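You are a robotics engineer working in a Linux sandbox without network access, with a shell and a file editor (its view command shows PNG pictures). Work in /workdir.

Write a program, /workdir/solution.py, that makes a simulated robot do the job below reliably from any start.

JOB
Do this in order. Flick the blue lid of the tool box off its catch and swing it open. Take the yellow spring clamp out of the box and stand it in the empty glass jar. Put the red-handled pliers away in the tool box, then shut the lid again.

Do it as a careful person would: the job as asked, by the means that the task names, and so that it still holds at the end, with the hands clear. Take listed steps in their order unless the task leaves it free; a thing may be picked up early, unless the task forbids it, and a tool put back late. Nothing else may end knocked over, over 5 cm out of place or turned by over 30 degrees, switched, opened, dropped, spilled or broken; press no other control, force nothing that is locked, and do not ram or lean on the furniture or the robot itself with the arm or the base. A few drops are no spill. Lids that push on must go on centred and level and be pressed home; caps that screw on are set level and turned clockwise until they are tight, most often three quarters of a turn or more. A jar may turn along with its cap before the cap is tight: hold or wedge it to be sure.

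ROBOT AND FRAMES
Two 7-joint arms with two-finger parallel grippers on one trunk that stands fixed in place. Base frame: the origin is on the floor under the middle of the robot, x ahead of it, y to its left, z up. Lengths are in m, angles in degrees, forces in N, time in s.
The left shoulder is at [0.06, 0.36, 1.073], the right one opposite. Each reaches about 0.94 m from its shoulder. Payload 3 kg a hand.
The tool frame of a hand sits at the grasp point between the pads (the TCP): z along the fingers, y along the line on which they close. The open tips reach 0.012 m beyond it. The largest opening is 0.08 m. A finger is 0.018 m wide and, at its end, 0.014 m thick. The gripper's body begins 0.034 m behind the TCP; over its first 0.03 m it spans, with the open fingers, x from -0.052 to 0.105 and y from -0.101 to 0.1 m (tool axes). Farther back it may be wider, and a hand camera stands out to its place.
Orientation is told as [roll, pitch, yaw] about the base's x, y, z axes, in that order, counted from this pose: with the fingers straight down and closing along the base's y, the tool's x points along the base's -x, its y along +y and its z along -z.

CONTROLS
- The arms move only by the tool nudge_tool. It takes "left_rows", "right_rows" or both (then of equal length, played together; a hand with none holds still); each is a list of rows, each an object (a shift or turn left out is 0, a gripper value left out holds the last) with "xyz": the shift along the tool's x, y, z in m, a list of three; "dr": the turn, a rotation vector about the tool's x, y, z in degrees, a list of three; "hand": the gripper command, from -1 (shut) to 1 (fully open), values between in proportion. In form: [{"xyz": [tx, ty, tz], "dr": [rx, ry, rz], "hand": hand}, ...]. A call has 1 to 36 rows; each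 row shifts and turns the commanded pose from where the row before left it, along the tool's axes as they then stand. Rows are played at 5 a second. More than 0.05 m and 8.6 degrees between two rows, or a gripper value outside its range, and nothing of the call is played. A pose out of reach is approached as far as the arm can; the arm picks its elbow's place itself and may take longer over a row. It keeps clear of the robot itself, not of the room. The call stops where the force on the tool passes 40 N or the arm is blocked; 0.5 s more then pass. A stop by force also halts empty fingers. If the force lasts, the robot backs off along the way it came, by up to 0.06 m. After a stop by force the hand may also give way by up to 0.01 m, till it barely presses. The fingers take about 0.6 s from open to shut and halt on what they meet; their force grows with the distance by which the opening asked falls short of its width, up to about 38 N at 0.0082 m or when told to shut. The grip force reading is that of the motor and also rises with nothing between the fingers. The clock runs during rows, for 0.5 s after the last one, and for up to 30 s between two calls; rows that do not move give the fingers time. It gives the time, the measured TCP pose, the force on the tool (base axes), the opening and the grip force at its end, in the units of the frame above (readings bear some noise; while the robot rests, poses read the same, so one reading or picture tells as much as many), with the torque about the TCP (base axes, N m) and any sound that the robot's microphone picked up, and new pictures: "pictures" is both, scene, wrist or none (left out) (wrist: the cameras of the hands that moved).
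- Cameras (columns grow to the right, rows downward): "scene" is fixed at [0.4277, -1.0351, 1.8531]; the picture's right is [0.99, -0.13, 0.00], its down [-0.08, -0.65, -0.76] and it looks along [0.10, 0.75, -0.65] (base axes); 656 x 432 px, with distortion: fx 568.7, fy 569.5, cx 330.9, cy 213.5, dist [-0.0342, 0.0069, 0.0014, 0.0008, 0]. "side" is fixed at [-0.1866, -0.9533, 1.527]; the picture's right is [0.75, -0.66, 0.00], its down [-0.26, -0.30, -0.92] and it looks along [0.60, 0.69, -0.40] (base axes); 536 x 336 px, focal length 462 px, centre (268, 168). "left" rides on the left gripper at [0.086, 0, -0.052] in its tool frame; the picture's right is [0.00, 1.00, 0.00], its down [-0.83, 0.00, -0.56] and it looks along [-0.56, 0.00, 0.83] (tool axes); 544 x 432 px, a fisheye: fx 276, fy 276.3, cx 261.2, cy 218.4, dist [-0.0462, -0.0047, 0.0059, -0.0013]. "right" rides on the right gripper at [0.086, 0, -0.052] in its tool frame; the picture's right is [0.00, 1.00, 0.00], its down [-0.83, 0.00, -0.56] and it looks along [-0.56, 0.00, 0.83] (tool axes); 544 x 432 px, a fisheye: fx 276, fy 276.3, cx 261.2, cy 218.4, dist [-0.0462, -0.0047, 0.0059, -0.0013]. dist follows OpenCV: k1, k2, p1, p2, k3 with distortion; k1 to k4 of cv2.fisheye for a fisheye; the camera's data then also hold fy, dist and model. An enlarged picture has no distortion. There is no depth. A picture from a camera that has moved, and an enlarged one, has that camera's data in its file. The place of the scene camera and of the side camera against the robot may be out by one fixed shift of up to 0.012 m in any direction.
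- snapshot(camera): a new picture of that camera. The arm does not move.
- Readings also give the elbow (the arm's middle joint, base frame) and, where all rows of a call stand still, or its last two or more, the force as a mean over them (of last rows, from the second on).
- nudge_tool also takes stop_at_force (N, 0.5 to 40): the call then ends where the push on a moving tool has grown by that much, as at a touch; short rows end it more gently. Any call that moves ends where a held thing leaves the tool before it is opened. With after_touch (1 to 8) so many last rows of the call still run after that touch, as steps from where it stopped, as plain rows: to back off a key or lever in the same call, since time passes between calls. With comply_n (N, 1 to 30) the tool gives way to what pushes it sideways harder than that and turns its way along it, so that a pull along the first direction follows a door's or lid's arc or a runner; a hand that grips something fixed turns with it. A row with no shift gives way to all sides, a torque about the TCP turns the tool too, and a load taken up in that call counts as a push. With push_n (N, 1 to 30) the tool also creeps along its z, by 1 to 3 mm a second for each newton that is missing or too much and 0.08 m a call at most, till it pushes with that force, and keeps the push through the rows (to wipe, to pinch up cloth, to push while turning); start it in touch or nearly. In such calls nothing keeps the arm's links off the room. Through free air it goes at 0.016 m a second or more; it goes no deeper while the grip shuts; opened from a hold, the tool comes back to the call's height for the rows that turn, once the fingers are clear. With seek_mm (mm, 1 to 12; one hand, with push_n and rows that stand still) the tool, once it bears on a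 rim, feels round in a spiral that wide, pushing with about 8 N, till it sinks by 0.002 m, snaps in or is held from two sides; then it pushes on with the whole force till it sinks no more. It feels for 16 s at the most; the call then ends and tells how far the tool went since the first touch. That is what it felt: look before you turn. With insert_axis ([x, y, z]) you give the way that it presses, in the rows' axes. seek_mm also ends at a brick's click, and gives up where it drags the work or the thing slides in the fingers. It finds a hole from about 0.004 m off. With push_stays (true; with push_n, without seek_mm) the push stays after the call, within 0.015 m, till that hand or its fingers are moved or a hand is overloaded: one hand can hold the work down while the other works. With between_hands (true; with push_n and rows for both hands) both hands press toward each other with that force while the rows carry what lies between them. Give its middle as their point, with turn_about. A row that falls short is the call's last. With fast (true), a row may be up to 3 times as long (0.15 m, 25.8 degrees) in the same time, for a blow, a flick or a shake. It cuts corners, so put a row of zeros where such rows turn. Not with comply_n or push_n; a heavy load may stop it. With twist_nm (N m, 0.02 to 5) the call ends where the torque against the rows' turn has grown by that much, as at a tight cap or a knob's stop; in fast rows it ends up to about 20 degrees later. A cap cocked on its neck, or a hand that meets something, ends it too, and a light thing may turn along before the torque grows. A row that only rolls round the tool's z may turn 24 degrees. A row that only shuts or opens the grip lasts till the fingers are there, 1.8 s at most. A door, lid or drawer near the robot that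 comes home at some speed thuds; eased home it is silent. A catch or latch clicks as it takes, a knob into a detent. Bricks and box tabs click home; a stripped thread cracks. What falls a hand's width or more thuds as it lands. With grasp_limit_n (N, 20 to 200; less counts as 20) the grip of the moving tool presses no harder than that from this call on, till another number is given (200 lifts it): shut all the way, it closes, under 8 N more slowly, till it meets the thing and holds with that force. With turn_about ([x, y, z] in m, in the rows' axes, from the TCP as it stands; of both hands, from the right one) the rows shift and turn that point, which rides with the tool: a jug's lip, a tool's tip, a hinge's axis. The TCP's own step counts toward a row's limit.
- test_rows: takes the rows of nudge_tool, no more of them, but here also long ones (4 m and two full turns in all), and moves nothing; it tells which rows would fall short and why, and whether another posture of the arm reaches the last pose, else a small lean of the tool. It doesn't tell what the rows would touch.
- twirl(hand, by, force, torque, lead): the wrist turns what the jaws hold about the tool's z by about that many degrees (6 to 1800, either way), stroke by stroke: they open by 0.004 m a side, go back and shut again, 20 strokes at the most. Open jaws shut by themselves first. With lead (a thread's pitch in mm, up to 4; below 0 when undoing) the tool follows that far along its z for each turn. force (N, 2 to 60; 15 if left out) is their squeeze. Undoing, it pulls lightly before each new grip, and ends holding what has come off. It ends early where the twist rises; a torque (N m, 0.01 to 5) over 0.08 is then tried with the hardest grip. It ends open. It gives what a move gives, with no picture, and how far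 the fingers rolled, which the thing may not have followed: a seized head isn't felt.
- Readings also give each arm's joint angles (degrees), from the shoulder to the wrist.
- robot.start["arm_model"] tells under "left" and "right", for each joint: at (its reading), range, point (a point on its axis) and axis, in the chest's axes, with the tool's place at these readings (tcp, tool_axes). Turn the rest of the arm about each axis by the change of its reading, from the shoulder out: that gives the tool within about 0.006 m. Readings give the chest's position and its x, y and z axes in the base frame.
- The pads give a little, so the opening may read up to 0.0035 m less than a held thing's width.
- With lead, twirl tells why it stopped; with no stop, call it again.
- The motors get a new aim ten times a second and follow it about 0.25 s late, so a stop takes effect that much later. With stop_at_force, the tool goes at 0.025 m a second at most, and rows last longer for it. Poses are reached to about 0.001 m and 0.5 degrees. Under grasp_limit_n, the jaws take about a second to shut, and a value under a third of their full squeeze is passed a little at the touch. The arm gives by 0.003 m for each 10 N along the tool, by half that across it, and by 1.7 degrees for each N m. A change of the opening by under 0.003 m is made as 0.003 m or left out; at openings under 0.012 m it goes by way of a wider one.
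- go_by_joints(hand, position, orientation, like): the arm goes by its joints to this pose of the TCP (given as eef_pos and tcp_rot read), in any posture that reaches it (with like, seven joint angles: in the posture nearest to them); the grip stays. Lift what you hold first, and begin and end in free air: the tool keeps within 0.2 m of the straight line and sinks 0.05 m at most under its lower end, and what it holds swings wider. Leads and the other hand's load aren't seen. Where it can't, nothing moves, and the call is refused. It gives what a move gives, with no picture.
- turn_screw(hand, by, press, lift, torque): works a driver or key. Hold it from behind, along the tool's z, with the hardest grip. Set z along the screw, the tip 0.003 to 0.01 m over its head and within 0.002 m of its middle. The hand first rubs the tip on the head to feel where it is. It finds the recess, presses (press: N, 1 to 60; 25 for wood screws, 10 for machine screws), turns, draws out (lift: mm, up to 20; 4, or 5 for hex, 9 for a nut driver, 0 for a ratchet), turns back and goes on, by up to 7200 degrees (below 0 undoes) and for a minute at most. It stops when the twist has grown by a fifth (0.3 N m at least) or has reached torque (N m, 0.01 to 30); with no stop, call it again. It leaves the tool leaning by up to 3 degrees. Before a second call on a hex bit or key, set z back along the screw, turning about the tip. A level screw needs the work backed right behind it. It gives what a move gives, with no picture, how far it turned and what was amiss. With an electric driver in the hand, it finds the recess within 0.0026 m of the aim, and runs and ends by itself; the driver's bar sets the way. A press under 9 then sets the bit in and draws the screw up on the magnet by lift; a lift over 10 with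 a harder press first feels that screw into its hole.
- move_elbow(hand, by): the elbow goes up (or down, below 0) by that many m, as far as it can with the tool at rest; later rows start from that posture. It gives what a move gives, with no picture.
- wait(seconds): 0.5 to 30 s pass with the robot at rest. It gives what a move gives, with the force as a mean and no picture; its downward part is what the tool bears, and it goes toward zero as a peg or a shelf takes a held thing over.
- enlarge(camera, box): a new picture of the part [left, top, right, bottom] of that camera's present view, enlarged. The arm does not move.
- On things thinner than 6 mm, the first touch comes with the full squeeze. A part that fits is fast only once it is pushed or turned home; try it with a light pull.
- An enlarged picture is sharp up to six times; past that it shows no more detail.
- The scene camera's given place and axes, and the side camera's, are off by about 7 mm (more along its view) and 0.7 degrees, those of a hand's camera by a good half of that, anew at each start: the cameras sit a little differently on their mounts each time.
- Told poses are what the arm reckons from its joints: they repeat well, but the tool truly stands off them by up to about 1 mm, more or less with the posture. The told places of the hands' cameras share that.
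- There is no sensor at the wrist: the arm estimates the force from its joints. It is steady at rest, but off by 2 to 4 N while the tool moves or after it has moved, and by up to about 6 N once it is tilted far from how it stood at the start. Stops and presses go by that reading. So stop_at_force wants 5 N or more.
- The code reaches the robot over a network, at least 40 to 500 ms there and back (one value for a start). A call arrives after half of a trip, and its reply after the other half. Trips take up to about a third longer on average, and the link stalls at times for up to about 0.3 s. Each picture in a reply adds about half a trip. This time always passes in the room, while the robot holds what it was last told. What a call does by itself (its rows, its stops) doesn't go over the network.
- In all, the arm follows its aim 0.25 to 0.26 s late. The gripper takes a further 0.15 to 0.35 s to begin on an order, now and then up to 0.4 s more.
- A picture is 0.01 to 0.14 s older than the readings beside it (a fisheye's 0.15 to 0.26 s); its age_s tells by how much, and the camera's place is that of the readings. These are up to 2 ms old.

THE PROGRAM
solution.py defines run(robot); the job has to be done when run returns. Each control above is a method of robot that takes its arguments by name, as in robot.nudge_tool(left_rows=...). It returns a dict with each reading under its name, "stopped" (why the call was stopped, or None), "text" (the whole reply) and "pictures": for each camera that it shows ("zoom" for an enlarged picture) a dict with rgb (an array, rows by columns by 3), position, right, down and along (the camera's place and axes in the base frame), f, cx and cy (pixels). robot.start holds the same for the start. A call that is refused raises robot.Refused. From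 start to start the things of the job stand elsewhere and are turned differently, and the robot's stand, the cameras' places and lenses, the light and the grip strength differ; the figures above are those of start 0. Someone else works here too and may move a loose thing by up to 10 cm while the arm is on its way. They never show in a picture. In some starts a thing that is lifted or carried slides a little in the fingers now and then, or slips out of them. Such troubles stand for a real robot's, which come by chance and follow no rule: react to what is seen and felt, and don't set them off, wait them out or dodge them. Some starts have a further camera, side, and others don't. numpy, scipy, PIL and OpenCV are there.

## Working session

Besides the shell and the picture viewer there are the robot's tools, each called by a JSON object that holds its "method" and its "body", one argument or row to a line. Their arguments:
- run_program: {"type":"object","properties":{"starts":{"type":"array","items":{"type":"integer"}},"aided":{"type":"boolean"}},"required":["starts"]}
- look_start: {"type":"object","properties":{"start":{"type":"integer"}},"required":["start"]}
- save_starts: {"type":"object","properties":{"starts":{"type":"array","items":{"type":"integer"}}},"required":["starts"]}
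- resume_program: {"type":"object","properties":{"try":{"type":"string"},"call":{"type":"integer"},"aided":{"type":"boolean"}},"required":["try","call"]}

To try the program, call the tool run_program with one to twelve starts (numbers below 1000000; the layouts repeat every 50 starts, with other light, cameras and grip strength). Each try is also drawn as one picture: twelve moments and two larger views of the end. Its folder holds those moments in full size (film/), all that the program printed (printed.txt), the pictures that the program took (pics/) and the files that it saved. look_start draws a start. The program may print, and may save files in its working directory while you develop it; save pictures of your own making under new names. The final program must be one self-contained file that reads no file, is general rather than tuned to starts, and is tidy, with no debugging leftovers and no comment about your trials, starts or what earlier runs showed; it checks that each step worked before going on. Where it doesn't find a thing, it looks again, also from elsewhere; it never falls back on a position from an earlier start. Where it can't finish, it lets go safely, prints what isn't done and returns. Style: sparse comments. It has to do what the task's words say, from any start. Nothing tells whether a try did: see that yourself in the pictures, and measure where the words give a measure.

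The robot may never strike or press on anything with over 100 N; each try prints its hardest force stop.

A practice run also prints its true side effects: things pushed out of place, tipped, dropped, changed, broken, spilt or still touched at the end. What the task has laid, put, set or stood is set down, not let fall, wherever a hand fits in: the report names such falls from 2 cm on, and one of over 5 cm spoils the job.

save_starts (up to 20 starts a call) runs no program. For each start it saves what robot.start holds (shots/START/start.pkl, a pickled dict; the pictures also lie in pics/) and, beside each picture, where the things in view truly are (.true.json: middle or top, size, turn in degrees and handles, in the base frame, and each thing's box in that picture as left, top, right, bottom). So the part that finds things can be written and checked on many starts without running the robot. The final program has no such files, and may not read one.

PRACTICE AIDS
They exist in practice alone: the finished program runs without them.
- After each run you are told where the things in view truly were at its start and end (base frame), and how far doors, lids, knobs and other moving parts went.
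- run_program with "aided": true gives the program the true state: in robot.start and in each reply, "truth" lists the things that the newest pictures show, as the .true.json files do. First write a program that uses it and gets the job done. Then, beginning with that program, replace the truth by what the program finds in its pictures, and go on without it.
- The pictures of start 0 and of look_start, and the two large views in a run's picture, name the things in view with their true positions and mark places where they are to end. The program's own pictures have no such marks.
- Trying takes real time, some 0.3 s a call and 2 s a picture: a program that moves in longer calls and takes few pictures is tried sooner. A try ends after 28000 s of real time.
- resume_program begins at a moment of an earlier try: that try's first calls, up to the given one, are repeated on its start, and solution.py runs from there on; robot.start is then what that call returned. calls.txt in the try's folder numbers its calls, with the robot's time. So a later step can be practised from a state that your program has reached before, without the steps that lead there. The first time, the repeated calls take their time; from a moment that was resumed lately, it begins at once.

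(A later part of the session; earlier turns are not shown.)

```bash
cd /workdir && cat src/20_find.py
```

```text
# ---------------------------------------------------------------- the box
# Its frame: x from the catch to the hinge, origin on the floor under its middle.

HINGE = np.array([0.106, 0.0, 0.944])
TAB = np.array([-0.2125, 0.0, 0.006])
BOX_FLOOR, BOX_RIM, WIDE_OPEN = 0.824, 0.943, 105.0

PLATE_EDGES = both_sides(edge([-0.215, 0.0904, 0.004], [-0.215, 0.0904, 0.019], [0, -1, 0], 6),
                         edge([-0.215, 0.1313, 0.004], [-0.215, 0.1313, 0.019], [0, 1, 0], 6),
                         edge([-0.214, 0.097, 0.023], [-0.214, 0.127, 0.023], [0, 0, 1], 8))
PLATE_FEET = both_sides(edge([-0.214, 0.097, -0.0129], [-0.214, 0.127, -0.0129], [0, 0, -1], 8))
SEAM_EDGES = both_sides(edge([-0.21, 0.04, 0.0004], [-0.21, 0.086, 0.0004], [0, 0, 1], 8))
SKIRT_EDGES = both_sides(edge([-0.19, 0.1963, 0.0014], [-0.02, 0.1963, 0.0014], [0, -1, 0], 8))
BACK_EDGES = both_sides(edge([-0.001, 0.0, 0], [-0.001, 0.18, 0], [-1, 0, 0], 10))
RIM_EDGES = both_sides(edge([-0.085, 0.1974, BOX_RIM], [0.085, 0.1974, BOX_RIM], [0, -1, 0], 12),
                       edge([-0.1036, 0.0, BOX_RIM], [-0.1036, 0.08, BOX_RIM], [1, 0, 0], 8),
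                       edge([-0.1036, 0.15, BOX_RIM], [-0.1036, 0.18, BOX_RIM], [1, 0, 0], 4))
NO_EDGES = np.zeros((0, 3, 3))
FROM_FRONT = (NO_EDGES, np.concatenate([PLATE_EDGES, SEAM_EDGES]))
FROM_ABOVE = (RIM_EDGES, np.concatenate([SKIRT_EDGES, BACK_EDGES]))
OVER_OPEN_LID = (NO_EDGES, np.concatenate([PLATE_EDGES, PLATE_FEET, SKIRT_EDGES]))


def on_lid(points, angle):
    return HINGE + np.asarray(points) @ rot("y", angle).T


def find_shut_box(views):
    """Roughly where the box stands, from the blue of its lid."""
    inner = lattice(span(0.088, 0.022), span(0.18, 0.03), [0.975])
    inner = inner[(np.abs(inner[:, :2]) > [0.08, 0.17]).any(1)]
    outer = inner * [0.116 / 0.088, 0.21 / 0.18, 1]
    masks = [cv2.GaussianBlur(np.clip(view.contrast(*BLUE) * 3, 0, 1), (0, 0), 1.5) for view in views]

    def score(trials):
        total = 0
        for view, mask in zip(views, masks):
            uv_in, uv_out = view.project(place(trials, inner)), view.project(place(trials, outer))
            total = total + ((sample(mask, uv_in) - sample(mask, uv_out)) * view.shows(uv_in)).mean(1)
        return total / len(views)

    trials = lattice(0.55 + span(0.35, 0.025), span(0.8, 0.025), span(90, 15))
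    trials = trials[np.abs(np.degrees(np.arctan2(trials[:, 1], trials[:, 0])) - trials[:, 2]) < 45]
    return best_fit(score, trials, [0.025, 0.025, 15])


def fit_box(view, where, angle, edges, reach):
    """The box's place and its lid's angle, and how well the picture agrees."""
    blue = cv2.GaussianBlur(view.contrast(*BLUE), (0, 0), 3)

    def pixels_of(places, lid):
        return view.project(place(places, np.concatenate([edges[0], on_lid(edges[1], lid)])))

    def score(trials):
        uv = pixels_of(trials, angle)
        return (np.clip(edge_steps(blue, uv, 7.0), -0.4, 0.4) * view.shows(uv[..., 0, :])).mean(1)

    def refined(guess):
        x, agree = fit_edges(view, BLUE, lambda x: pixels_of(x[:3], x[3]), [*guess, angle],
                             [0.01, 0.01, 3, 0.4 if len(edges[0]) else 3], (16, 12, 8, 5, 3, 3), 0.15)
        lid = pixels_of(x[:3], x[3])[len(edges[0]):]
        inside = lid[:, 0] + 8 * edge_normals(lid)
        shown = view.shows(inside)
        is_blue = ((sample(blue, inside) > 0.13) & shown).sum() > max(shown.sum() / 2, 8)
        return x[:3], x[3], agree * is_blue

    step = 0.004 if reach < 0.05 else 0.007
    trials = where + lattice(span(reach, step), span(reach, step), span(200 * reach, 2))
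    rough, _ = best_fit(score, trials, [step, step, 2], 2)
    return max(refined(where), refined(rough), key=lambda fit: fit[2])


# ---------------------------------------------------------------- the jar

JAR_RIM, JAR_FLOOR = 0.932, 0.828


def ring(radius, z, count):
    turn = np.linspace(0, 2 * np.pi, count, endpoint=False)
    return np.stack([radius * np.cos(turn), radius * np.sin(turn), np.full(count, z)], -1)


JAR_RINGS = np.vstack([ring(0.032, 0.931, 36), ring(0.0335, 0.922, 24), ring(0.039, 0.824, 24)])


def find_jar(view, trials, step, in_sight=70):
    """The best of these places for the jar, from the thin green rings at its neck and foot."""
    size = 0.003 * view.focal[0] / np.linalg.norm([*trials.mean(0), JAR_RIM] - view.position)
    green = cv2.GaussianBlur(view.contrast(*GREEN), (0, 0), max(0.4 * size, 0.5))
    disc = cv2.getStructuringElement(cv2.MORPH_ELLIPSE, (2 * int(3 * size) + 3,) * 2)
    lines = np.minimum(cv2.morphologyEx(green, cv2.MORPH_TOPHAT, disc), 0.2)
    lines -= cv2.GaussianBlur(lines, (0, 0), 2 * size)

    def score(trials):
        uv = view.project(JAR_RINGS + at_height(trials, 0)[:, None])
        shown = view.shows(uv)
        return (sample(lines, uv) * shown).sum(1) / np.maximum(shown.sum(1), in_sight)

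    return best_fit(score, trials, [step, step], 3)


def jar_has_moved(view, jar):
    """Whether a close picture should show some of the jar's neck at this place, and doesn't."""
    if view.shows(view.project(JAR_RINGS + [*jar, 0])).sum() < 16:
        return False
    spot, match = find_jar(view, jar + lattice(span(0.016, 0.002), span(0.016, 0.002)), 0.002, 16)
    return match < 0.025 or np.linalg.norm(spot - jar) > 0.008


# ---------------------------------------------------------------- the pliers and the clamp
# Their frames: x toward the jaws, origin where the fingers take them.

def red(view):
    return (np.minimum(view.contrast(*RED), view.contrast(1, -1, 0)) - 0.24) / 0.22


def yellow(view):
    return (view.contrast(-1, 2, -1) - 0.25) / 0.3


@dataclass(eq=False)
class Tool:
    """How one half of a tool looks (points on its coloured parts, plain ones beside them, edges) and how it is held.

    A push is a place for the fingertips (x, y), the way it works (None on top of the tool) and its cost."""
    name: str
    colour: object
    tint: tuple
    coloured: np.ndarray
    plain: np.ndarray
    coloured_edges: list
    grey_edges: list
    pivot: float
    splays: tuple
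    squeezed: float
    thickness: float
    closing: tuple
    width: float
    pushes: list
    balls: list

    def marks(self, splay=0.0):
        """The coloured and the plain points of both halves, with each handle swung out by that angle."""
        pivot = np.array([self.pivot, 0, 0])
        halves = ((points - pivot) @ rot("z", splay) + pivot for points in (self.coloured, self.plain))
        return [np.vstack([half, half * [1, -1, 1]]) for half in halves]


def stripe(path, count, aside=(0.0,)):
    x = np.linspace(path[0][0], path[-1][0], count)
    y = np.interp(x, *np.transpose(path))
    return np.vstack([np.stack([x, y + shift, 0 * x], -1) for shift in aside])


HANDLE = [(-0.086, 0.02), (-0.035, 0.019), (0.009, 0.013)]
PLIERS = Tool(
    "pliers", red, RED, coloured=stripe(HANDLE, 12),
    plain=np.vstack([stripe(HANDLE, 12, (-0.0115, 0.0115)), [[-0.093, 0.02, 0.008], [0.017, 0.012, 0.005]] * 3]),
    coloured_edges=[outline([(-0.082, 0.0258), (-0.05, 0.0266), (-0.022, 0.0256)], 0, 6),
                    outline([(0.005, 0.006), (-0.005, 0.0072), (-0.025, 0.0115), (-0.05, 0.0134),
                             (-0.082, 0.0132)], 0, 4),
                    outline([(-0.0875, 0.016), (-0.0875, 0.023)], 0.005, 6)],
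    grey_edges=[outline([(0.036, 0.0118), (0.066, 0.012), (0.083, 0.0062)], 0.002, 6),
                outline([(0.0845, 0.005), (0.0845, 0.001)], 0.002, 4),
                outline([(0.06, 0.0004), (0.083, 0.0005)], 0.003, 6),
                outline([(0.016, 0.0052), (0.026, 0.003)], 0, 3)],
    pivot=0.043, splays=(0, 2, 4, 6, 8, 10, 12, 14, 16), squeezed=0.6, thickness=0.016, closing=(0.0,), width=0.046,
    pushes=[(-0.045, 0, 90, 0), (-0.045, 0, -90, 0), (-0.045, 0, 0, 1), (0.01, 0.04, -90, 1), (0.01, -0.04, 90, 1),
            (0.05, 0.032, -90, 2), (0.05, -0.032, 90, 2), (0.043, 0, None, 6), (0.07, 0, None, 7)],
    balls=[[0.076, 0, 0, 0.008], [0.04, 0, 0, 0.012], [-0.084, 0.02, 0, 0.008], [-0.084, -0.02, 0, 0.008]])
SLEEVE, PAD = [(-0.04, 0.04), (0.002, 0.035)], [(0.091, 0.004), (0.105, 0.004)]
CLAMP = Tool(
    "clamp", yellow, YELLOW, coloured=np.vstack([stripe(SLEEVE, 6), stripe(PAD, 4)]),
    plain=np.vstack([stripe(SLEEVE, 6, (-0.0105, 0.0105)), stripe(PAD, 4, (0.008,)),
                     [[0.112, 0.004, 0], [0.083, 0.004, 0], [0.015, 0.034, 0], [-0.052, 0.041, 0]] * 2]),
    coloured_edges=[outline([(0.107, 0.0102), (0.107, 0.0068)], 0.0112, 5),
                    outline([(0.0884, 0.0062), (0.0884, 0.0095)], -0.0112, 5),
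                    outline([(0.091, 0.0106), (0.105, 0.0113)], 0.0112, 6),
                    outline([(-0.0453, 0.0325), (-0.0453, 0.037)], 0.0068, 6),
                    outline([(-0.037, 0.0416), (-0.022, 0.0409)], 0.0056, 6)],
    grey_edges=[outline([(0.01, 0.0313), (0.03, 0.0296), (0.05, 0.0295), (0.066, 0.0298), (0.078, 0.0288),
                         (0.087, 0.0265), (0.094, 0.0236)], 0, 4),
                outline([(-0.034, 0.0254), (-0.015, 0.0201), (0.005, 0.0158), (0.022, 0.0132)], 0, 4),
                outline([(0.057, 0.0133), (0.07, 0.0142), (0.081, 0.0131)], 0, 3),
                outline(ring(0.0066, 0, 16)[:9, :2] + [0.04, 0], 0.0104, 1)],
    pivot=0.042, splays=(0,), squeezed=4.3, thickness=0.023, closing=(0.076, 0.0725, 0.069), width=0.068,
    pushes=[(-0.015, 0, 90, 1), (-0.015, 0, -90, 1), (-0.015, 0, 0, 0), (0.04, 0.049, -90, 0), (0.04, -0.049, 90, 0),
            (0.126, 0, 180, 2), (-0.064, 0.036, 0, 2), (-0.064, -0.036, 0, 2), (0.042, 0, None, 6)],
    balls=[[0.098, 0, 0, 0.012], [0.07, 0.016, 0, 0.012], [0.07, -0.016, 0, 0.012]])
CLAMP_TIP = np.array([0.108, 0.0, 0.0])
STANDING = np.array([[0.0, 0.0, -1.0], [0.0, -1.0, 0.0], [-1.0, 0.0, 0.0]])


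def colour_mask(view, colour, distance):
    blur = max(0.0012 * view.focal[0] / distance, 0.6)
    return cv2.GaussianBlur(np.clip(colour(view), 0, 1), (0, 0), blur)


def mark_score(view, mask, coloured, plain, in_sight=1.0):
    """How well the points match the mask, with the worse half of the tool counting more."""
    def share(points):
        uv = view.project(points).reshape(len(points), 2, -1, 2)
        colour = sample(mask, uv)
        return colour.mean(-1) / np.maximum(np.maximum(sample(view.open, uv), colour).mean(-1), in_sight)

    match = share(coloured) - share(plain)
    return (match.mean(1) + match.min(1)) / 2


def find_lying(view, tool, floor, spots, yaw=None):
    """Where the tool lies flat on this floor over one of the spots, and how well it matches.

    If its yaw is about known, half of the tool may be out of sight."""
    z = floor + 0.6 * tool.thickness
    mask = colour_mask(view, tool.colour, view.position[2] - z)
    uv = view.project(at_height(spots, z))
    hits = spots[(sample(mask, uv) > 0.4) & view.shows(uv)]
    hits = at_height(hits[::len(hits) // 200 + 1], 0.0)
    yaws, in_sight = (np.arange(0, 360, 8.0), 1.0) if yaw is None else (yaw + span(16, 8.0), 0.5)
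    found = None, 0.0
    for splay in tool.splays if len(hits) else ():
        coloured, plain = (points + z * UP for points in tool.marks(splay))
        offsets = place(np.outer(yaws, UP), coloured[1:len(coloured) // 2:4])
        offsets[..., 2] = -yaws[:, None]
        fit = best_fit(lambda trials: mark_score(view, mask, place(trials, coloured), place(trials, plain), in_sight),
                       (hits[:, None, None] - offsets).reshape(-1, 3), [0.006, 0.006, 6])
        found = max(found, fit, key=lambda option: option[1])
        if found[1] > 0.85:
            break
    return found


def find_held(view, tool, pose, guess):
    """Roughly how the tool sits in the hand (its origin and axes in the tool frame), and how well it matches."""
    mask = colour_mask(view, tool.colour, 0.11)
    coloured, plain = tool.marks(-tool.squeezed)

    def seats(trials):
        axes = guess[1] @ Rotation.from_euler("YZ", trials[:, :2], degrees=True).as_matrix()
        return guess[0] + trials[:, 2:3] * axes[..., 0] + trials[:, 3:] * axes[..., 2], axes

    def score(trials):
        origin, axes = seats(trials)
        origin, axes = pose[0] + origin @ pose[1].T, np.swapaxes(pose[1] @ axes, 1, 2)
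        match = mark_score(view, mask, origin[:, None] + coloured @ axes, origin[:, None] + plain @ axes)
        return match - 0.01 * ((trials / [12, 20, 0.008, 0.003]) ** 2).sum(1)

    best, match = best_fit(score, lattice(span(100, 4), span(9, 3), span(0.028, 0.004), span(0.004, 0.004)),
                           [4, 3, 0.004, 0.004])
    origin, axes = (part[0] for part in seats(best[None]))
    return (origin - tool.thickness / 4 * axes[:, 2], axes), match


def fit_held(view, tool, pose, guesses):
    """The tool's seat in the hand, closely, from its outline; and how well the picture agrees."""
    pivot = np.array([tool.pivot, 0, 0])
    half = np.concatenate(tool.coloured_edges + tool.grey_edges) - pivot
    grey = np.tile(np.arange(len(half)) >= sum(map(len, tool.coloured_edges)), 2)

    def refined(guess, pitch):
        def seat(x):
            return x[:3], guess[1] @ rot("y", x[3]) @ rot("z", x[4])

        def pixels_of(x):
            origin, axes = seat(x)
            return view.project(pose[0] + (origin + both_sides(half @ rot("z", x[5]) + pivot) @ axes.T) @ pose[1].T)

        x, agree = fit_edges(view, np.where(grey[:, None], GREY, tool.tint), pixels_of, [*guess[0], pitch, 0, 0],
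                             [0.006, 0.002, 0.006, 6, 3, 1.5], (12, 8, 6, 4, 3, 2, 2), 0.15, grey)
        return seat(x), agree

    return max(itertools.starmap(refined, itertools.product(guesses, span(10, 5))), key=lambda fit: fit[1])


def standing_match(view, jar):
    """How well the picture shows the clamp standing jaws down in the jar."""
    mask = colour_mask(view, yellow, np.linalg.norm([*jar, JAR_RIM] - view.position))
    coloured, plain = ((points - CLAMP_TIP) @ STANDING.T for points in CLAMP.marks(-2.0))

    def score(trials):
        turn = np.swapaxes(Rotation.from_euler("ZY", trials[:, :2], degrees=True).as_matrix(), 1, 2)
        neck = np.array([*jar, JAR_RIM])
        drop = np.outer(trials[:, 2] - JAR_RIM, UP)[:, None]
        return mark_score(view, mask, neck + (coloured + drop) @ turn, neck + (plain + drop) @ turn)

    return best_fit(score, lattice(span(90, 10), span(16, 4), 0.84 + span(0.016, 0.004)), [10, 4, 0.004], 2)[1]
```

```bash
cd /workdir && cat src/30_arm.py src/40_hand.py
```

```text
# ---------------------------------------------------------------- arms

class Arm:
    """Kinematics of one arm, for many postures at a time, and balls that cover it."""

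    def __init__(self, start, hand):
        model = start["arm_model"][hand]
        chest, origin = np.array(start["chest axes"], float).T, np.array(start["chest position"], float)
        self.zero = np.array(model["at"], float)
        self.low, self.high = np.array(model["range"], float).T
        self.points = np.array(model["point"]) @ chest.T + origin
        self.axes = unit(np.array(model["axis"]) @ chest.T)
        self.tcp = chest @ model["tcp"] + origin
        self.tool = chest @ np.array(model["tool_axes"]).T
        self.cross = np.cross(np.eye(3), self.axes[:, None])
        self.cover()

    def cover(self):
        shoulder, elbow, wrist = self.points[[1, 3, 5]]
        upper = self.axes[2] * np.sign(self.axes[2] @ (elbow - shoulder))
        fore = self.axes[4] * np.sign(self.axes[4] @ (wrist - elbow))
        finger = self.tool[:, 2]
        hub = self.tcp + finger * ((wrist - self.tcp) @ finger)
        bulge = unit(np.cross(hub - wrist, finger))
        balls = [(3, shoulder + 0.25 * upper, 0.068)]
        balls += [(4, elbow + d * self.axes[3], 0.064) for d in (-0.055, 0, 0.055)]
        balls += [(5, wrist - d * fore + b * bulge, r) for d, b, r in (
            (0.29, 0, 0.064), (0.22, 0.005, 0.06), (0.16, 0.05, 0.05), (0.11, 0.085, 0.036),
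            (0.06, 0.09, 0.038), (0, 0.08, 0.054), (0, 0.03, 0.055))]
        balls += [(6, wrist, 0.055)] + [(6, hub + d * finger, 0.052) for d in (-0.045, 0.01, 0.065)]
        self.link = np.array([b[0] for b in balls])
        self.centres = np.array([b[1] for b in balls])
        self.radii = np.array([b[2] for b in balls])

    def links(self, q):
        angle = np.radians(np.atleast_2d(q) - self.zero)[..., None, None]
        own = np.eye(3) + np.sin(angle) * self.cross + (1 - np.cos(angle)) * (self.cross @ self.cross)
        shift = self.points - np.einsum("nkij,kj->nki", own, self.points)
        turns, shifts = [np.tile(np.eye(3), (len(own), 1, 1))], [np.zeros((len(own), 3))]
        for k in range(7):
            shifts.append(shifts[-1] + np.einsum("nij,nj->ni", turns[-1], shift[:, k]))
            turns.append(turns[-1] @ own[:, k])
        return np.stack(turns, 1), np.stack(shifts, 1)

    def forward(self, q):
        """TCP places, tool axes and Jacobians (turns weighted as 0.25 m a radian)."""
        turns, shifts = self.links(q)
        tcp = turns[:, 7] @ self.tcp + shifts[:, 7]
        points = np.einsum("nkij,kj->nki", turns[:, :7], self.points) + shifts[:, :7]
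        axes = np.einsum("nkij,kj->nki", turns[:, :7], self.axes)
        jacobian = np.concatenate([np.cross(axes, tcp[:, None] - points), 0.25 * axes], -1)
        return tcp, turns[:, 7] @ self.tool, jacobian.transpose(0, 2, 1)

    def balls(self, q):
        turns, shifts = self.links(q)
        return (turns[:, self.link] @ self.centres[..., None])[..., 0] + shifts[:, self.link]

    def solve(self, position, axes, q, rounds):
        """Postures near q that reach the poses, and which of them got there."""
        q = np.atleast_2d(q).astype(float)
        for left in range(rounds, -1, -1):
            tcp, tool, jacobian = self.forward(q)
            turn = Rotation.from_matrix(axes @ tool.transpose(0, 2, 1)).as_rotvec()
            error = np.concatenate([position - tcp, 0.25 * turn], -1)
            size = np.linalg.norm(error, axis=1)
            if not left or size.max() < 1e-4:
                return q, size < 5e-4
            square = jacobian @ jacobian.transpose(0, 2, 1) + 1e-4 * np.eye(6)
            step = np.degrees(np.einsum("nik,ni->nk", jacobian, np.linalg.solve(square, error[..., None])[..., 0]))
            step *= np.minimum(1, 20 / np.maximum(np.abs(step).max(1, keepdims=True), 1e-9))
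            q = np.clip(q + step, self.low, self.high)

    def track(self, positions, axes, q):
        """Follows rows of poses (one row for each posture); gives the postures and which rows were kept to."""
        postures, kept = [], np.ones(len(q), bool)
        for k in range(positions.shape[1]):
            moved, there = self.solve(positions[:, k], axes[:, k], q, 5)
            kept &= there & (np.abs(moved - q).max(1) < 35)
            q = moved
            postures.append(q)
        return np.stack(postures, 1), kept

    def strain(self, q):
        """Grows near the joints' limits and near singular postures."""
        margin = np.minimum(q - self.low, self.high - q)
        weakest = np.linalg.svd(self.forward(q)[2], compute_uv=False)[:, -1]
        return (np.clip(1 - margin / 18, 0, 1) ** 2).sum(1) * 4 + np.clip(1 - weakest / 0.06, 0, 1) ** 2 * 4


class Hand:
    """One arm of the robot with its gripper and camera."""

    BODY = np.array([[0, y, z, 0.031] for y in span(0.072, 0.036) for z in (-0.064, -0.1)]
                    + [[-0.034, y, -0.075, 0.02] for y in span(0.035, 0.035)]
                    + [[0.093, 0, -0.062, 0.018], [0.058, 0, -0.08, 0.012]])

    def __init__(self, robot, readings, side):
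        self.robot, self.readings, self.side = robot, readings, side
        self.arm = Arm(readings, side)
        self.aim = self.pose()
        self.held = self.seat = None
        self.parked = False
        self.shut_lid_angle = 0.0
        self.mount, _ = find_mount(readings["pictures"][side], self.opening())

    def read(self, name):
        return np.array(self.readings[f"{self.side}_{name}"], float)

    def pose(self):
        return self.read("eef_pos"), rot("xyz", self.read("tcp_rot")) @ FINGERS_DOWN

    def joints(self):
        return self.read("joint angles")

    def opening(self):
        return float(self.read("opening"))

    def grips_something(self):
        return self.opening() > 0.012 and self.read("finger_force") > 3

    def heard(self, sound):
        return sound in self.readings["text"]

    def fingers(self, opening):
        """Balls that cover the fingers and what they hold."""
        balls = [[0, side * (opening / 2 + y), z, radius] for side in (-1, 1)
                 for y, z, radius in ((0.007, 0.002, 0.01), (0.017, -0.022, 0.012))]
        if self.held:
            balls += [[*(self.seat[0] + self.seat[1] @ ball[:3]), ball[3]] for ball in self.held.balls]
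        return np.array(balls)

    def look(self):
        view = View(self.robot.snapshot(camera=self.side)["pictures"][self.side], self.mount)
        view.mask_gripper(self.pose(), self.opening())
        return view

    def order(self, control, **arguments):
        """Calls a control of the robot; gives why it stopped short, or None."""
        try:
            reply = control(**arguments)
        except self.robot.Refused as refusal:
            self.aim = self.pose()
            raise Trouble(str(refusal)) from None
        self.readings.update(reply)
        if reply["stopped"]:
            self.aim = self.pose()
        return reply["stopped"]

    def play(self, rows, **options):
        return self.order(self.robot.nudge_tool, **{f"{self.side}_rows": rows}, **options)

    def follow(self, poses, step=0.03, turn=7.0, **options):
        """Moves through the poses; gives why the arm stopped short, or None."""
        while poses:
            way = fill_in([self.aim, *poses], step, turn)
            part = way[:36]
            rows = [{"xyz": (before.T @ (end - start)).tolist(), "dr": turn_between(before, after).tolist()}
                    for (start, before), (end, after) in itertools.pairwise([self.aim, *part])]
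            self.aim = part[-1]
            stopped = self.play(rows, **options)
            # A springy thing that gives in the fingers can be reported as lost.
            if stopped and not ("left the tool" in stopped and self.grips_something()):
                return stopped
            poses = way[np.argmin([apart(pose, self.aim) for pose in part]) + 1 if stopped else 36:]
        return None

    def check(self, stopped):
        if self.held and not self.grips_something():
            lost, self.held = self.held, None
            raise Trouble(f"the {lost.name} slipped out of the fingers")
        if stopped:
            raise Trouble(f"the {self.side} arm {stopped}")

    def move(self, *poses, step=0.03, turn=7.0):
        """Moves through free air and makes sure of the last pose."""
        for _ in range(3):
            self.check(self.follow(poses, step, turn))
            if apart(self.pose(), poses[-1]) < 0.0035:
                return
            self.aim, poses = self.pose(), poses[-1:]
        if apart(self.pose(), poses[-1]) > 0.01:
            raise Trouble(f"the {self.side} arm fell short of its aim")

    def feel(self, pose, force, by=()):
        """Goes toward the pose, slowly at the end, till it meets something; gives the distance that is left."""
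        way = [self.aim, *fill_in([self.aim, *by, pose], 0.005, 7.0)]
        self.follow(way[1:-3] + fill_in(way[-4:], 0.0025, 7.0), stop_at_force=force)
        return np.linalg.norm(self.pose()[0] - pose[0])

    @contextmanager
    def leaving_by(self, *poses):
        """Makes sure that the hand comes out of a tight place, whatever happens in it."""
        try:
            yield
        except Trouble:
            self.follow(poses, step=0.015)
            raise
        self.move(*poses, step=0.015)

    def grip(self, *openings):
        rows = [{"hand": opening / 0.04 - 1} for opening in openings]
        if self.play(rows + rows[-1:]):
            self.play(rows[-1:] * 2)
        return self.opening()

    def set_opening(self, opening):
        if abs(self.opening() - opening) > 0.002:
            self.grip(opening)

    def release(self, opening):
        self.held = None
        self.grip(*np.linspace(self.opening(), min(opening, FULL_OPENING), 5)[1:])

    def go_by_joints(self, q, pose=None):
        self.aim = pose or tuple(part[0] for part in self.arm.forward(q)[:2])
        angles = Rotation.from_matrix(self.aim[1] @ FINGERS_DOWN).as_euler("xyz", degrees=True)
        self.check(self.order(self.robot.go_by_joints, hand=self.side, position=self.aim[0].tolist(),
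                              orientation=angles.tolist(), like=q.tolist()))
```

```bash
cd /workdir && cat src/50_plan.py
```

```text
# ---------------------------------------------------------------- keeping clear
# Blocks are x from, x to, y from, y to, z from, z to. The furniture is told from the box's place.

ROBOT = [[-0.2, 0.17, -0.5, 0.5, 0, 0.74], [-0.2, -0.07, -0.06, 0.06, 0, 2],
         [-0.01, 0.13, 0.29, 0.43, 0, 1.12], [-0.01, 0.13, -0.43, -0.29, 0, 1.12]]
COUNTER = [[-0.2, 0.45, -1.3, 0.8, 0.6, TABLE_Z]]
FURNITURE = [[0.45, 1, -2, 2, 0, 2], [-2, 1, 0.8, 1, 0, 2], [0.285, 0.45, -0.7, 0.8, 1.26, 1.45],
             [-2, -0.69, 0.5, 0.8, 0, 2], [-0.7, -0.075, 0.555, 0.8, 1.03, 1.6], [-0.44, -0.36, 0.52, 0.56, 1.2, 1.4],
             [0.155, 0.42, -0.085, 0.265, 0.82, 1.06], [0.1, 0.42, -0.63, -0.135, 0.82, 0.905],
             [0.08, 0.12, 0.43, 0.72, 0.82, 0.88], [0.2, 0.35, 0.38, 0.78, 0.82, 0.96],
             [0, 0.4, -1.2, -0.85, 0.82, 1.25]]
BOX_WALLS = [[-0.102, -0.094, -0.197, 0.197, TABLE_Z, BOX_RIM], [0.094, 0.11, -0.197, 0.197, TABLE_Z, BOX_RIM],
             [-0.102, 0.11, 0.189, 0.197, TABLE_Z, BOX_RIM], [-0.102, 0.11, -0.197, -0.189, TABLE_Z, BOX_RIM]]
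LID = [[-0.22, 0, -0.198, 0.198, 0, 0.06], [-0.125, -0.085, -0.08, 0.08, 0.06, 0.09]]
JAR = [[-0.042, 0.042, -0.042, 0.042, TABLE_Z, JAR_RIM]]
JAR_UNSEEN = [[-0.19, 0.1, -0.72, -0.22, TABLE_Z, JAR_RIM]]
CLAMP_IN_JAR = [[-0.04, 0.04, -0.04, 0.04, JAR_RIM, 1.0]]


@dataclass
class Way:
    """A row of tool poses that would do a step; cost says how little it is liked."""
    poses: list
    cost: float = 0.0
    note: object = None


class Planner:
    """Picks hands, postures and routes that keep the arms clear of the room and of each other."""

    def __init__(self, hands):
        self.hands = hands
        self.things = {}
        self.random = np.random.default_rng(0)
        self.put("robot", ROBOT, (np.zeros(3), np.eye(3)))

    def put(self, name, blocks, pose):
        self.things[name] = (np.array(blocks, float).reshape(-1, 3, 2), pose)

    def distances(self, points, names):
        nearest = np.full(points.shape[:-1], 1.0, np.float32)
        for name in names:
            blocks, (origin, axes) = self.things[name]
            inside = ((points - origin) @ axes).astype(np.float32)
            for block in blocks.astype(np.float32):
                beyond = np.maximum(np.maximum(block[:, 0] - inside, inside - block[:, 1]), 0)
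                nearest = np.minimum(nearest, np.sqrt(np.einsum("...i,...i", beyond, beyond)))
        return nearest

    def from_other_arm(self, hand, points):
        other = next(h for h in self.hands if h is not hand)
        position, axes = other.pose()
        parts = np.vstack([other.BODY, other.fingers(other.opening())])
        centres = np.vstack([other.arm.balls(other.joints())[0], position + parts[:, :3] @ axes.T])
        radii = np.concatenate([other.arm.radii, parts[:, 3]]) + 0.02
        return (cdist(points.reshape(-1, 3), centres) - radii).min(1).reshape(points.shape[:-1])

    def clearance(self, hand, points, radii, skip):
        nearest = self.distances(points, set(self.things) - set(skip))
        if "other arm" not in skip:
            nearest = np.minimum(nearest, self.from_other_arm(hand, points))
        return (nearest - radii).min(-1)

    def arm_clearance(self, hand, q, skip=()):
        balls = hand.arm.balls(q.reshape(-1, 7))
        return self.clearance(hand, balls, hand.arm.radii + 0.004, skip).reshape(q.shape[:-1])

    def tool_clearance(self, hand, positions, axes, opening, touch=(), skip=()):
        """The fingers and their load may touch some things; others are skipped altogether."""
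        result = np.inf
        for parts, left_out in ((hand.BODY, skip), (hand.fingers(opening), (*touch, *skip))):
            points = positions[..., None, :] + parts[:, :3] @ np.swapaxes(axes, -1, -2)
            result = np.minimum(result, self.clearance(hand, points, parts[:, 3], left_out))
        return result

    def postures(self, hand, positions, axes, skip):
        """First postures from which the arm can keep to these rows of poses: each with its cost and its row."""
        arm, now, rows = hand.arm, hand.joints(), np.arange(len(positions))
        approaches = [fill_in([hand.aim, first], 0.05, 15) for first in zip(positions[:, 0], axes[:, 0])]
        direct, kept = arm.track(*stacked(approaches), np.tile(now, (len(rows), 1)))
        rows = np.concatenate([rows[kept], np.resize(rows, 900)])
        seeds = np.vstack([direct[kept, -1], self.random.uniform(arm.low + 15, arm.high - 15, (900, 7))])
        detour = (np.arange(len(rows)) >= kept.sum()) * (3.0 if hand.held else 1.5) + hand.parked
        first, there = arm.solve(positions[rows, 0], axes[rows, 0], seeds, 30)
        if not there.any():
            return []
        rows, first, detour = rows[there], first[there], detour[there]
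        q, kept = arm.track(positions[rows], axes[rows], first)
        cost = (detour + 0.012 * np.abs(first - now).max(1) + arm.strain(q.reshape(-1, 7)).reshape(len(q), -1).max(1)
                + 2 * crowding(self.arm_clearance(hand, q, skip).min(1)))
        return [(cost[k], rows[k], first[k]) for k in np.flatnonzero(kept & np.isfinite(cost))]

    def rank(self, ways, hands, opening=None, touch=(), skip=(), margin=0.0):
        """The ways that can be done, best first, each with a hand and a first posture for it."""
        positions, axes = stacked([way.poses[:1] + fill_in(way.poses, 0.05, 15) for way in ways])
        options = []
        for hand in hands:
            room = self.tool_clearance(hand, positions, axes, hand.opening() if opening is None else opening,
                                       (*touch, "counter"), skip).min(1)
            cost = np.array([way.cost for way in ways]) + crowding(room - margin)
            order = np.argsort(cost)[:np.isfinite(cost).sum()]
            for liked in filter(len, (order[:60], order[60::len(order) // 150 + 1])):
                found = self.postures(hand, positions[liked], axes[liked], skip)
                options += [(cost[liked[k]] + effort, ways[liked[k]], hand, first) for effort, k, first in found]
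                if found:
                    break
        if not options:
            raise OutOfReach("no arm can get there without touching something")
        return [option[1:] for option in sorted(options, key=lambda option: option[0])]

    def best_hand(self, ways, skip=(), **options):
        return self.rank(ways, self.hands, skip=(*skip, "other arm"), **options)[0][1]

    def bring(self, hand, ways, **options):
        """Brings the hand to the start of the best way that it has a route to."""
        tried = []
        for way, _, posture in self.rank(ways, [hand], **options):
            if len(tried) < 8 and all(np.abs(posture - other).max() > 30 for other in tried):
                if self.travel(hand, way.poses[0], posture):
                    return way
                tried.append(posture)
        raise Trouble(f"no clear route for the {hand.side} arm")

    def route_clearance(self, hand, q):
        positions, axes, _ = hand.arm.forward(q.reshape(-1, 7))
        tool = self.tool_clearance(hand, positions, axes, hand.opening()).reshape(q.shape[:-1])
        return np.minimum(tool, self.arm_clearance(hand, q)), positions.reshape(*q.shape[:-1], 3)

    def travel(self, hand, pose, goal):
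        """Moves the hand to the pose, with its arm in about the goal posture; False if no route is clear."""
        now = hand.joints()
        ends, _ = self.route_clearance(hand, np.array([now, goal]))
        q, kept = hand.arm.track(*stacked([fill_in([hand.aim, pose], 0.02, 7)]), now[None])
        if kept[0] and np.abs(q[0, -1] - goal).max() < 15:
            if self.route_clearance(hand, q[0])[0].min() > min(0.02, ends.min() - 0.004):
                hand.move(pose, step=0.025 if hand.held else 0.04)
                return True
        share = np.linspace(0, 1, 41)
        needed = np.minimum(0.03, np.minimum(ends[0] + 0.2 * share, ends[1] + 0.2 * (1 - share)) - 0.004)
        for vias, spread in ((1, 15), (1, 40), (2, 30), (2, 55), (3, 45), (3, 70)):
            nodes = np.tile(np.linspace(now, goal, vias + 2), (250, 1, 1))
            nodes[1:, 1:-1] += self.random.normal(0, spread, (249, vias, 7)) * self.random.random((249, 1, 1))
            nodes[:, 1:-1] = np.clip(nodes[:, 1:-1], hand.arm.low + 5, hand.arm.high - 5)
            weights = np.clip(1 - np.abs(share[:, None] * (vias + 1) - np.arange(vias + 2)), 0, 1)
            room, positions = self.route_clearance(hand, weights @ nodes)
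            length = np.linalg.norm(np.diff(positions, axis=1), axis=2).sum(1)
            cost = length + 0.003 * np.abs(np.diff(nodes, axis=1)).max(2).sum(1) + 0.1 * crowding(room[:, 3:-3].min(1))
            if hand.held:
                cost += 10 * self.distances(positions * [1, 1, 0] + TABLE_Z * UP, ("counter",)).max(1)
            cost = np.where((room > needed).all(1), cost, np.inf)
            if np.isfinite(cost.min()):
                stops = [start + (end - start) * part for start, end in itertools.pairwise(nodes[cost.argmin()])
                         for part in np.linspace(0, 1, int(np.abs(end - start).max() / 40) + 2)[1:]]
                for stop in stops[:-1]:
                    hand.go_by_joints(stop)
                hand.go_by_joints(goal, pose)
                return True
        return False


def stacked(rows):
    """Rows of poses as arrays of one length."""
    longest = max(map(len, rows))
    rows = [row + row[-1:] * (longest - len(row)) for row in rows]
    return np.array([[pose[0] for pose in row] for row in rows]), np.array([[pose[1] for pose in row] for row in rows])


def crowding(clearance):
    return np.where(clearance > 0, 0.03 / (np.abs(clearance) + 0.004), np.inf)
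```

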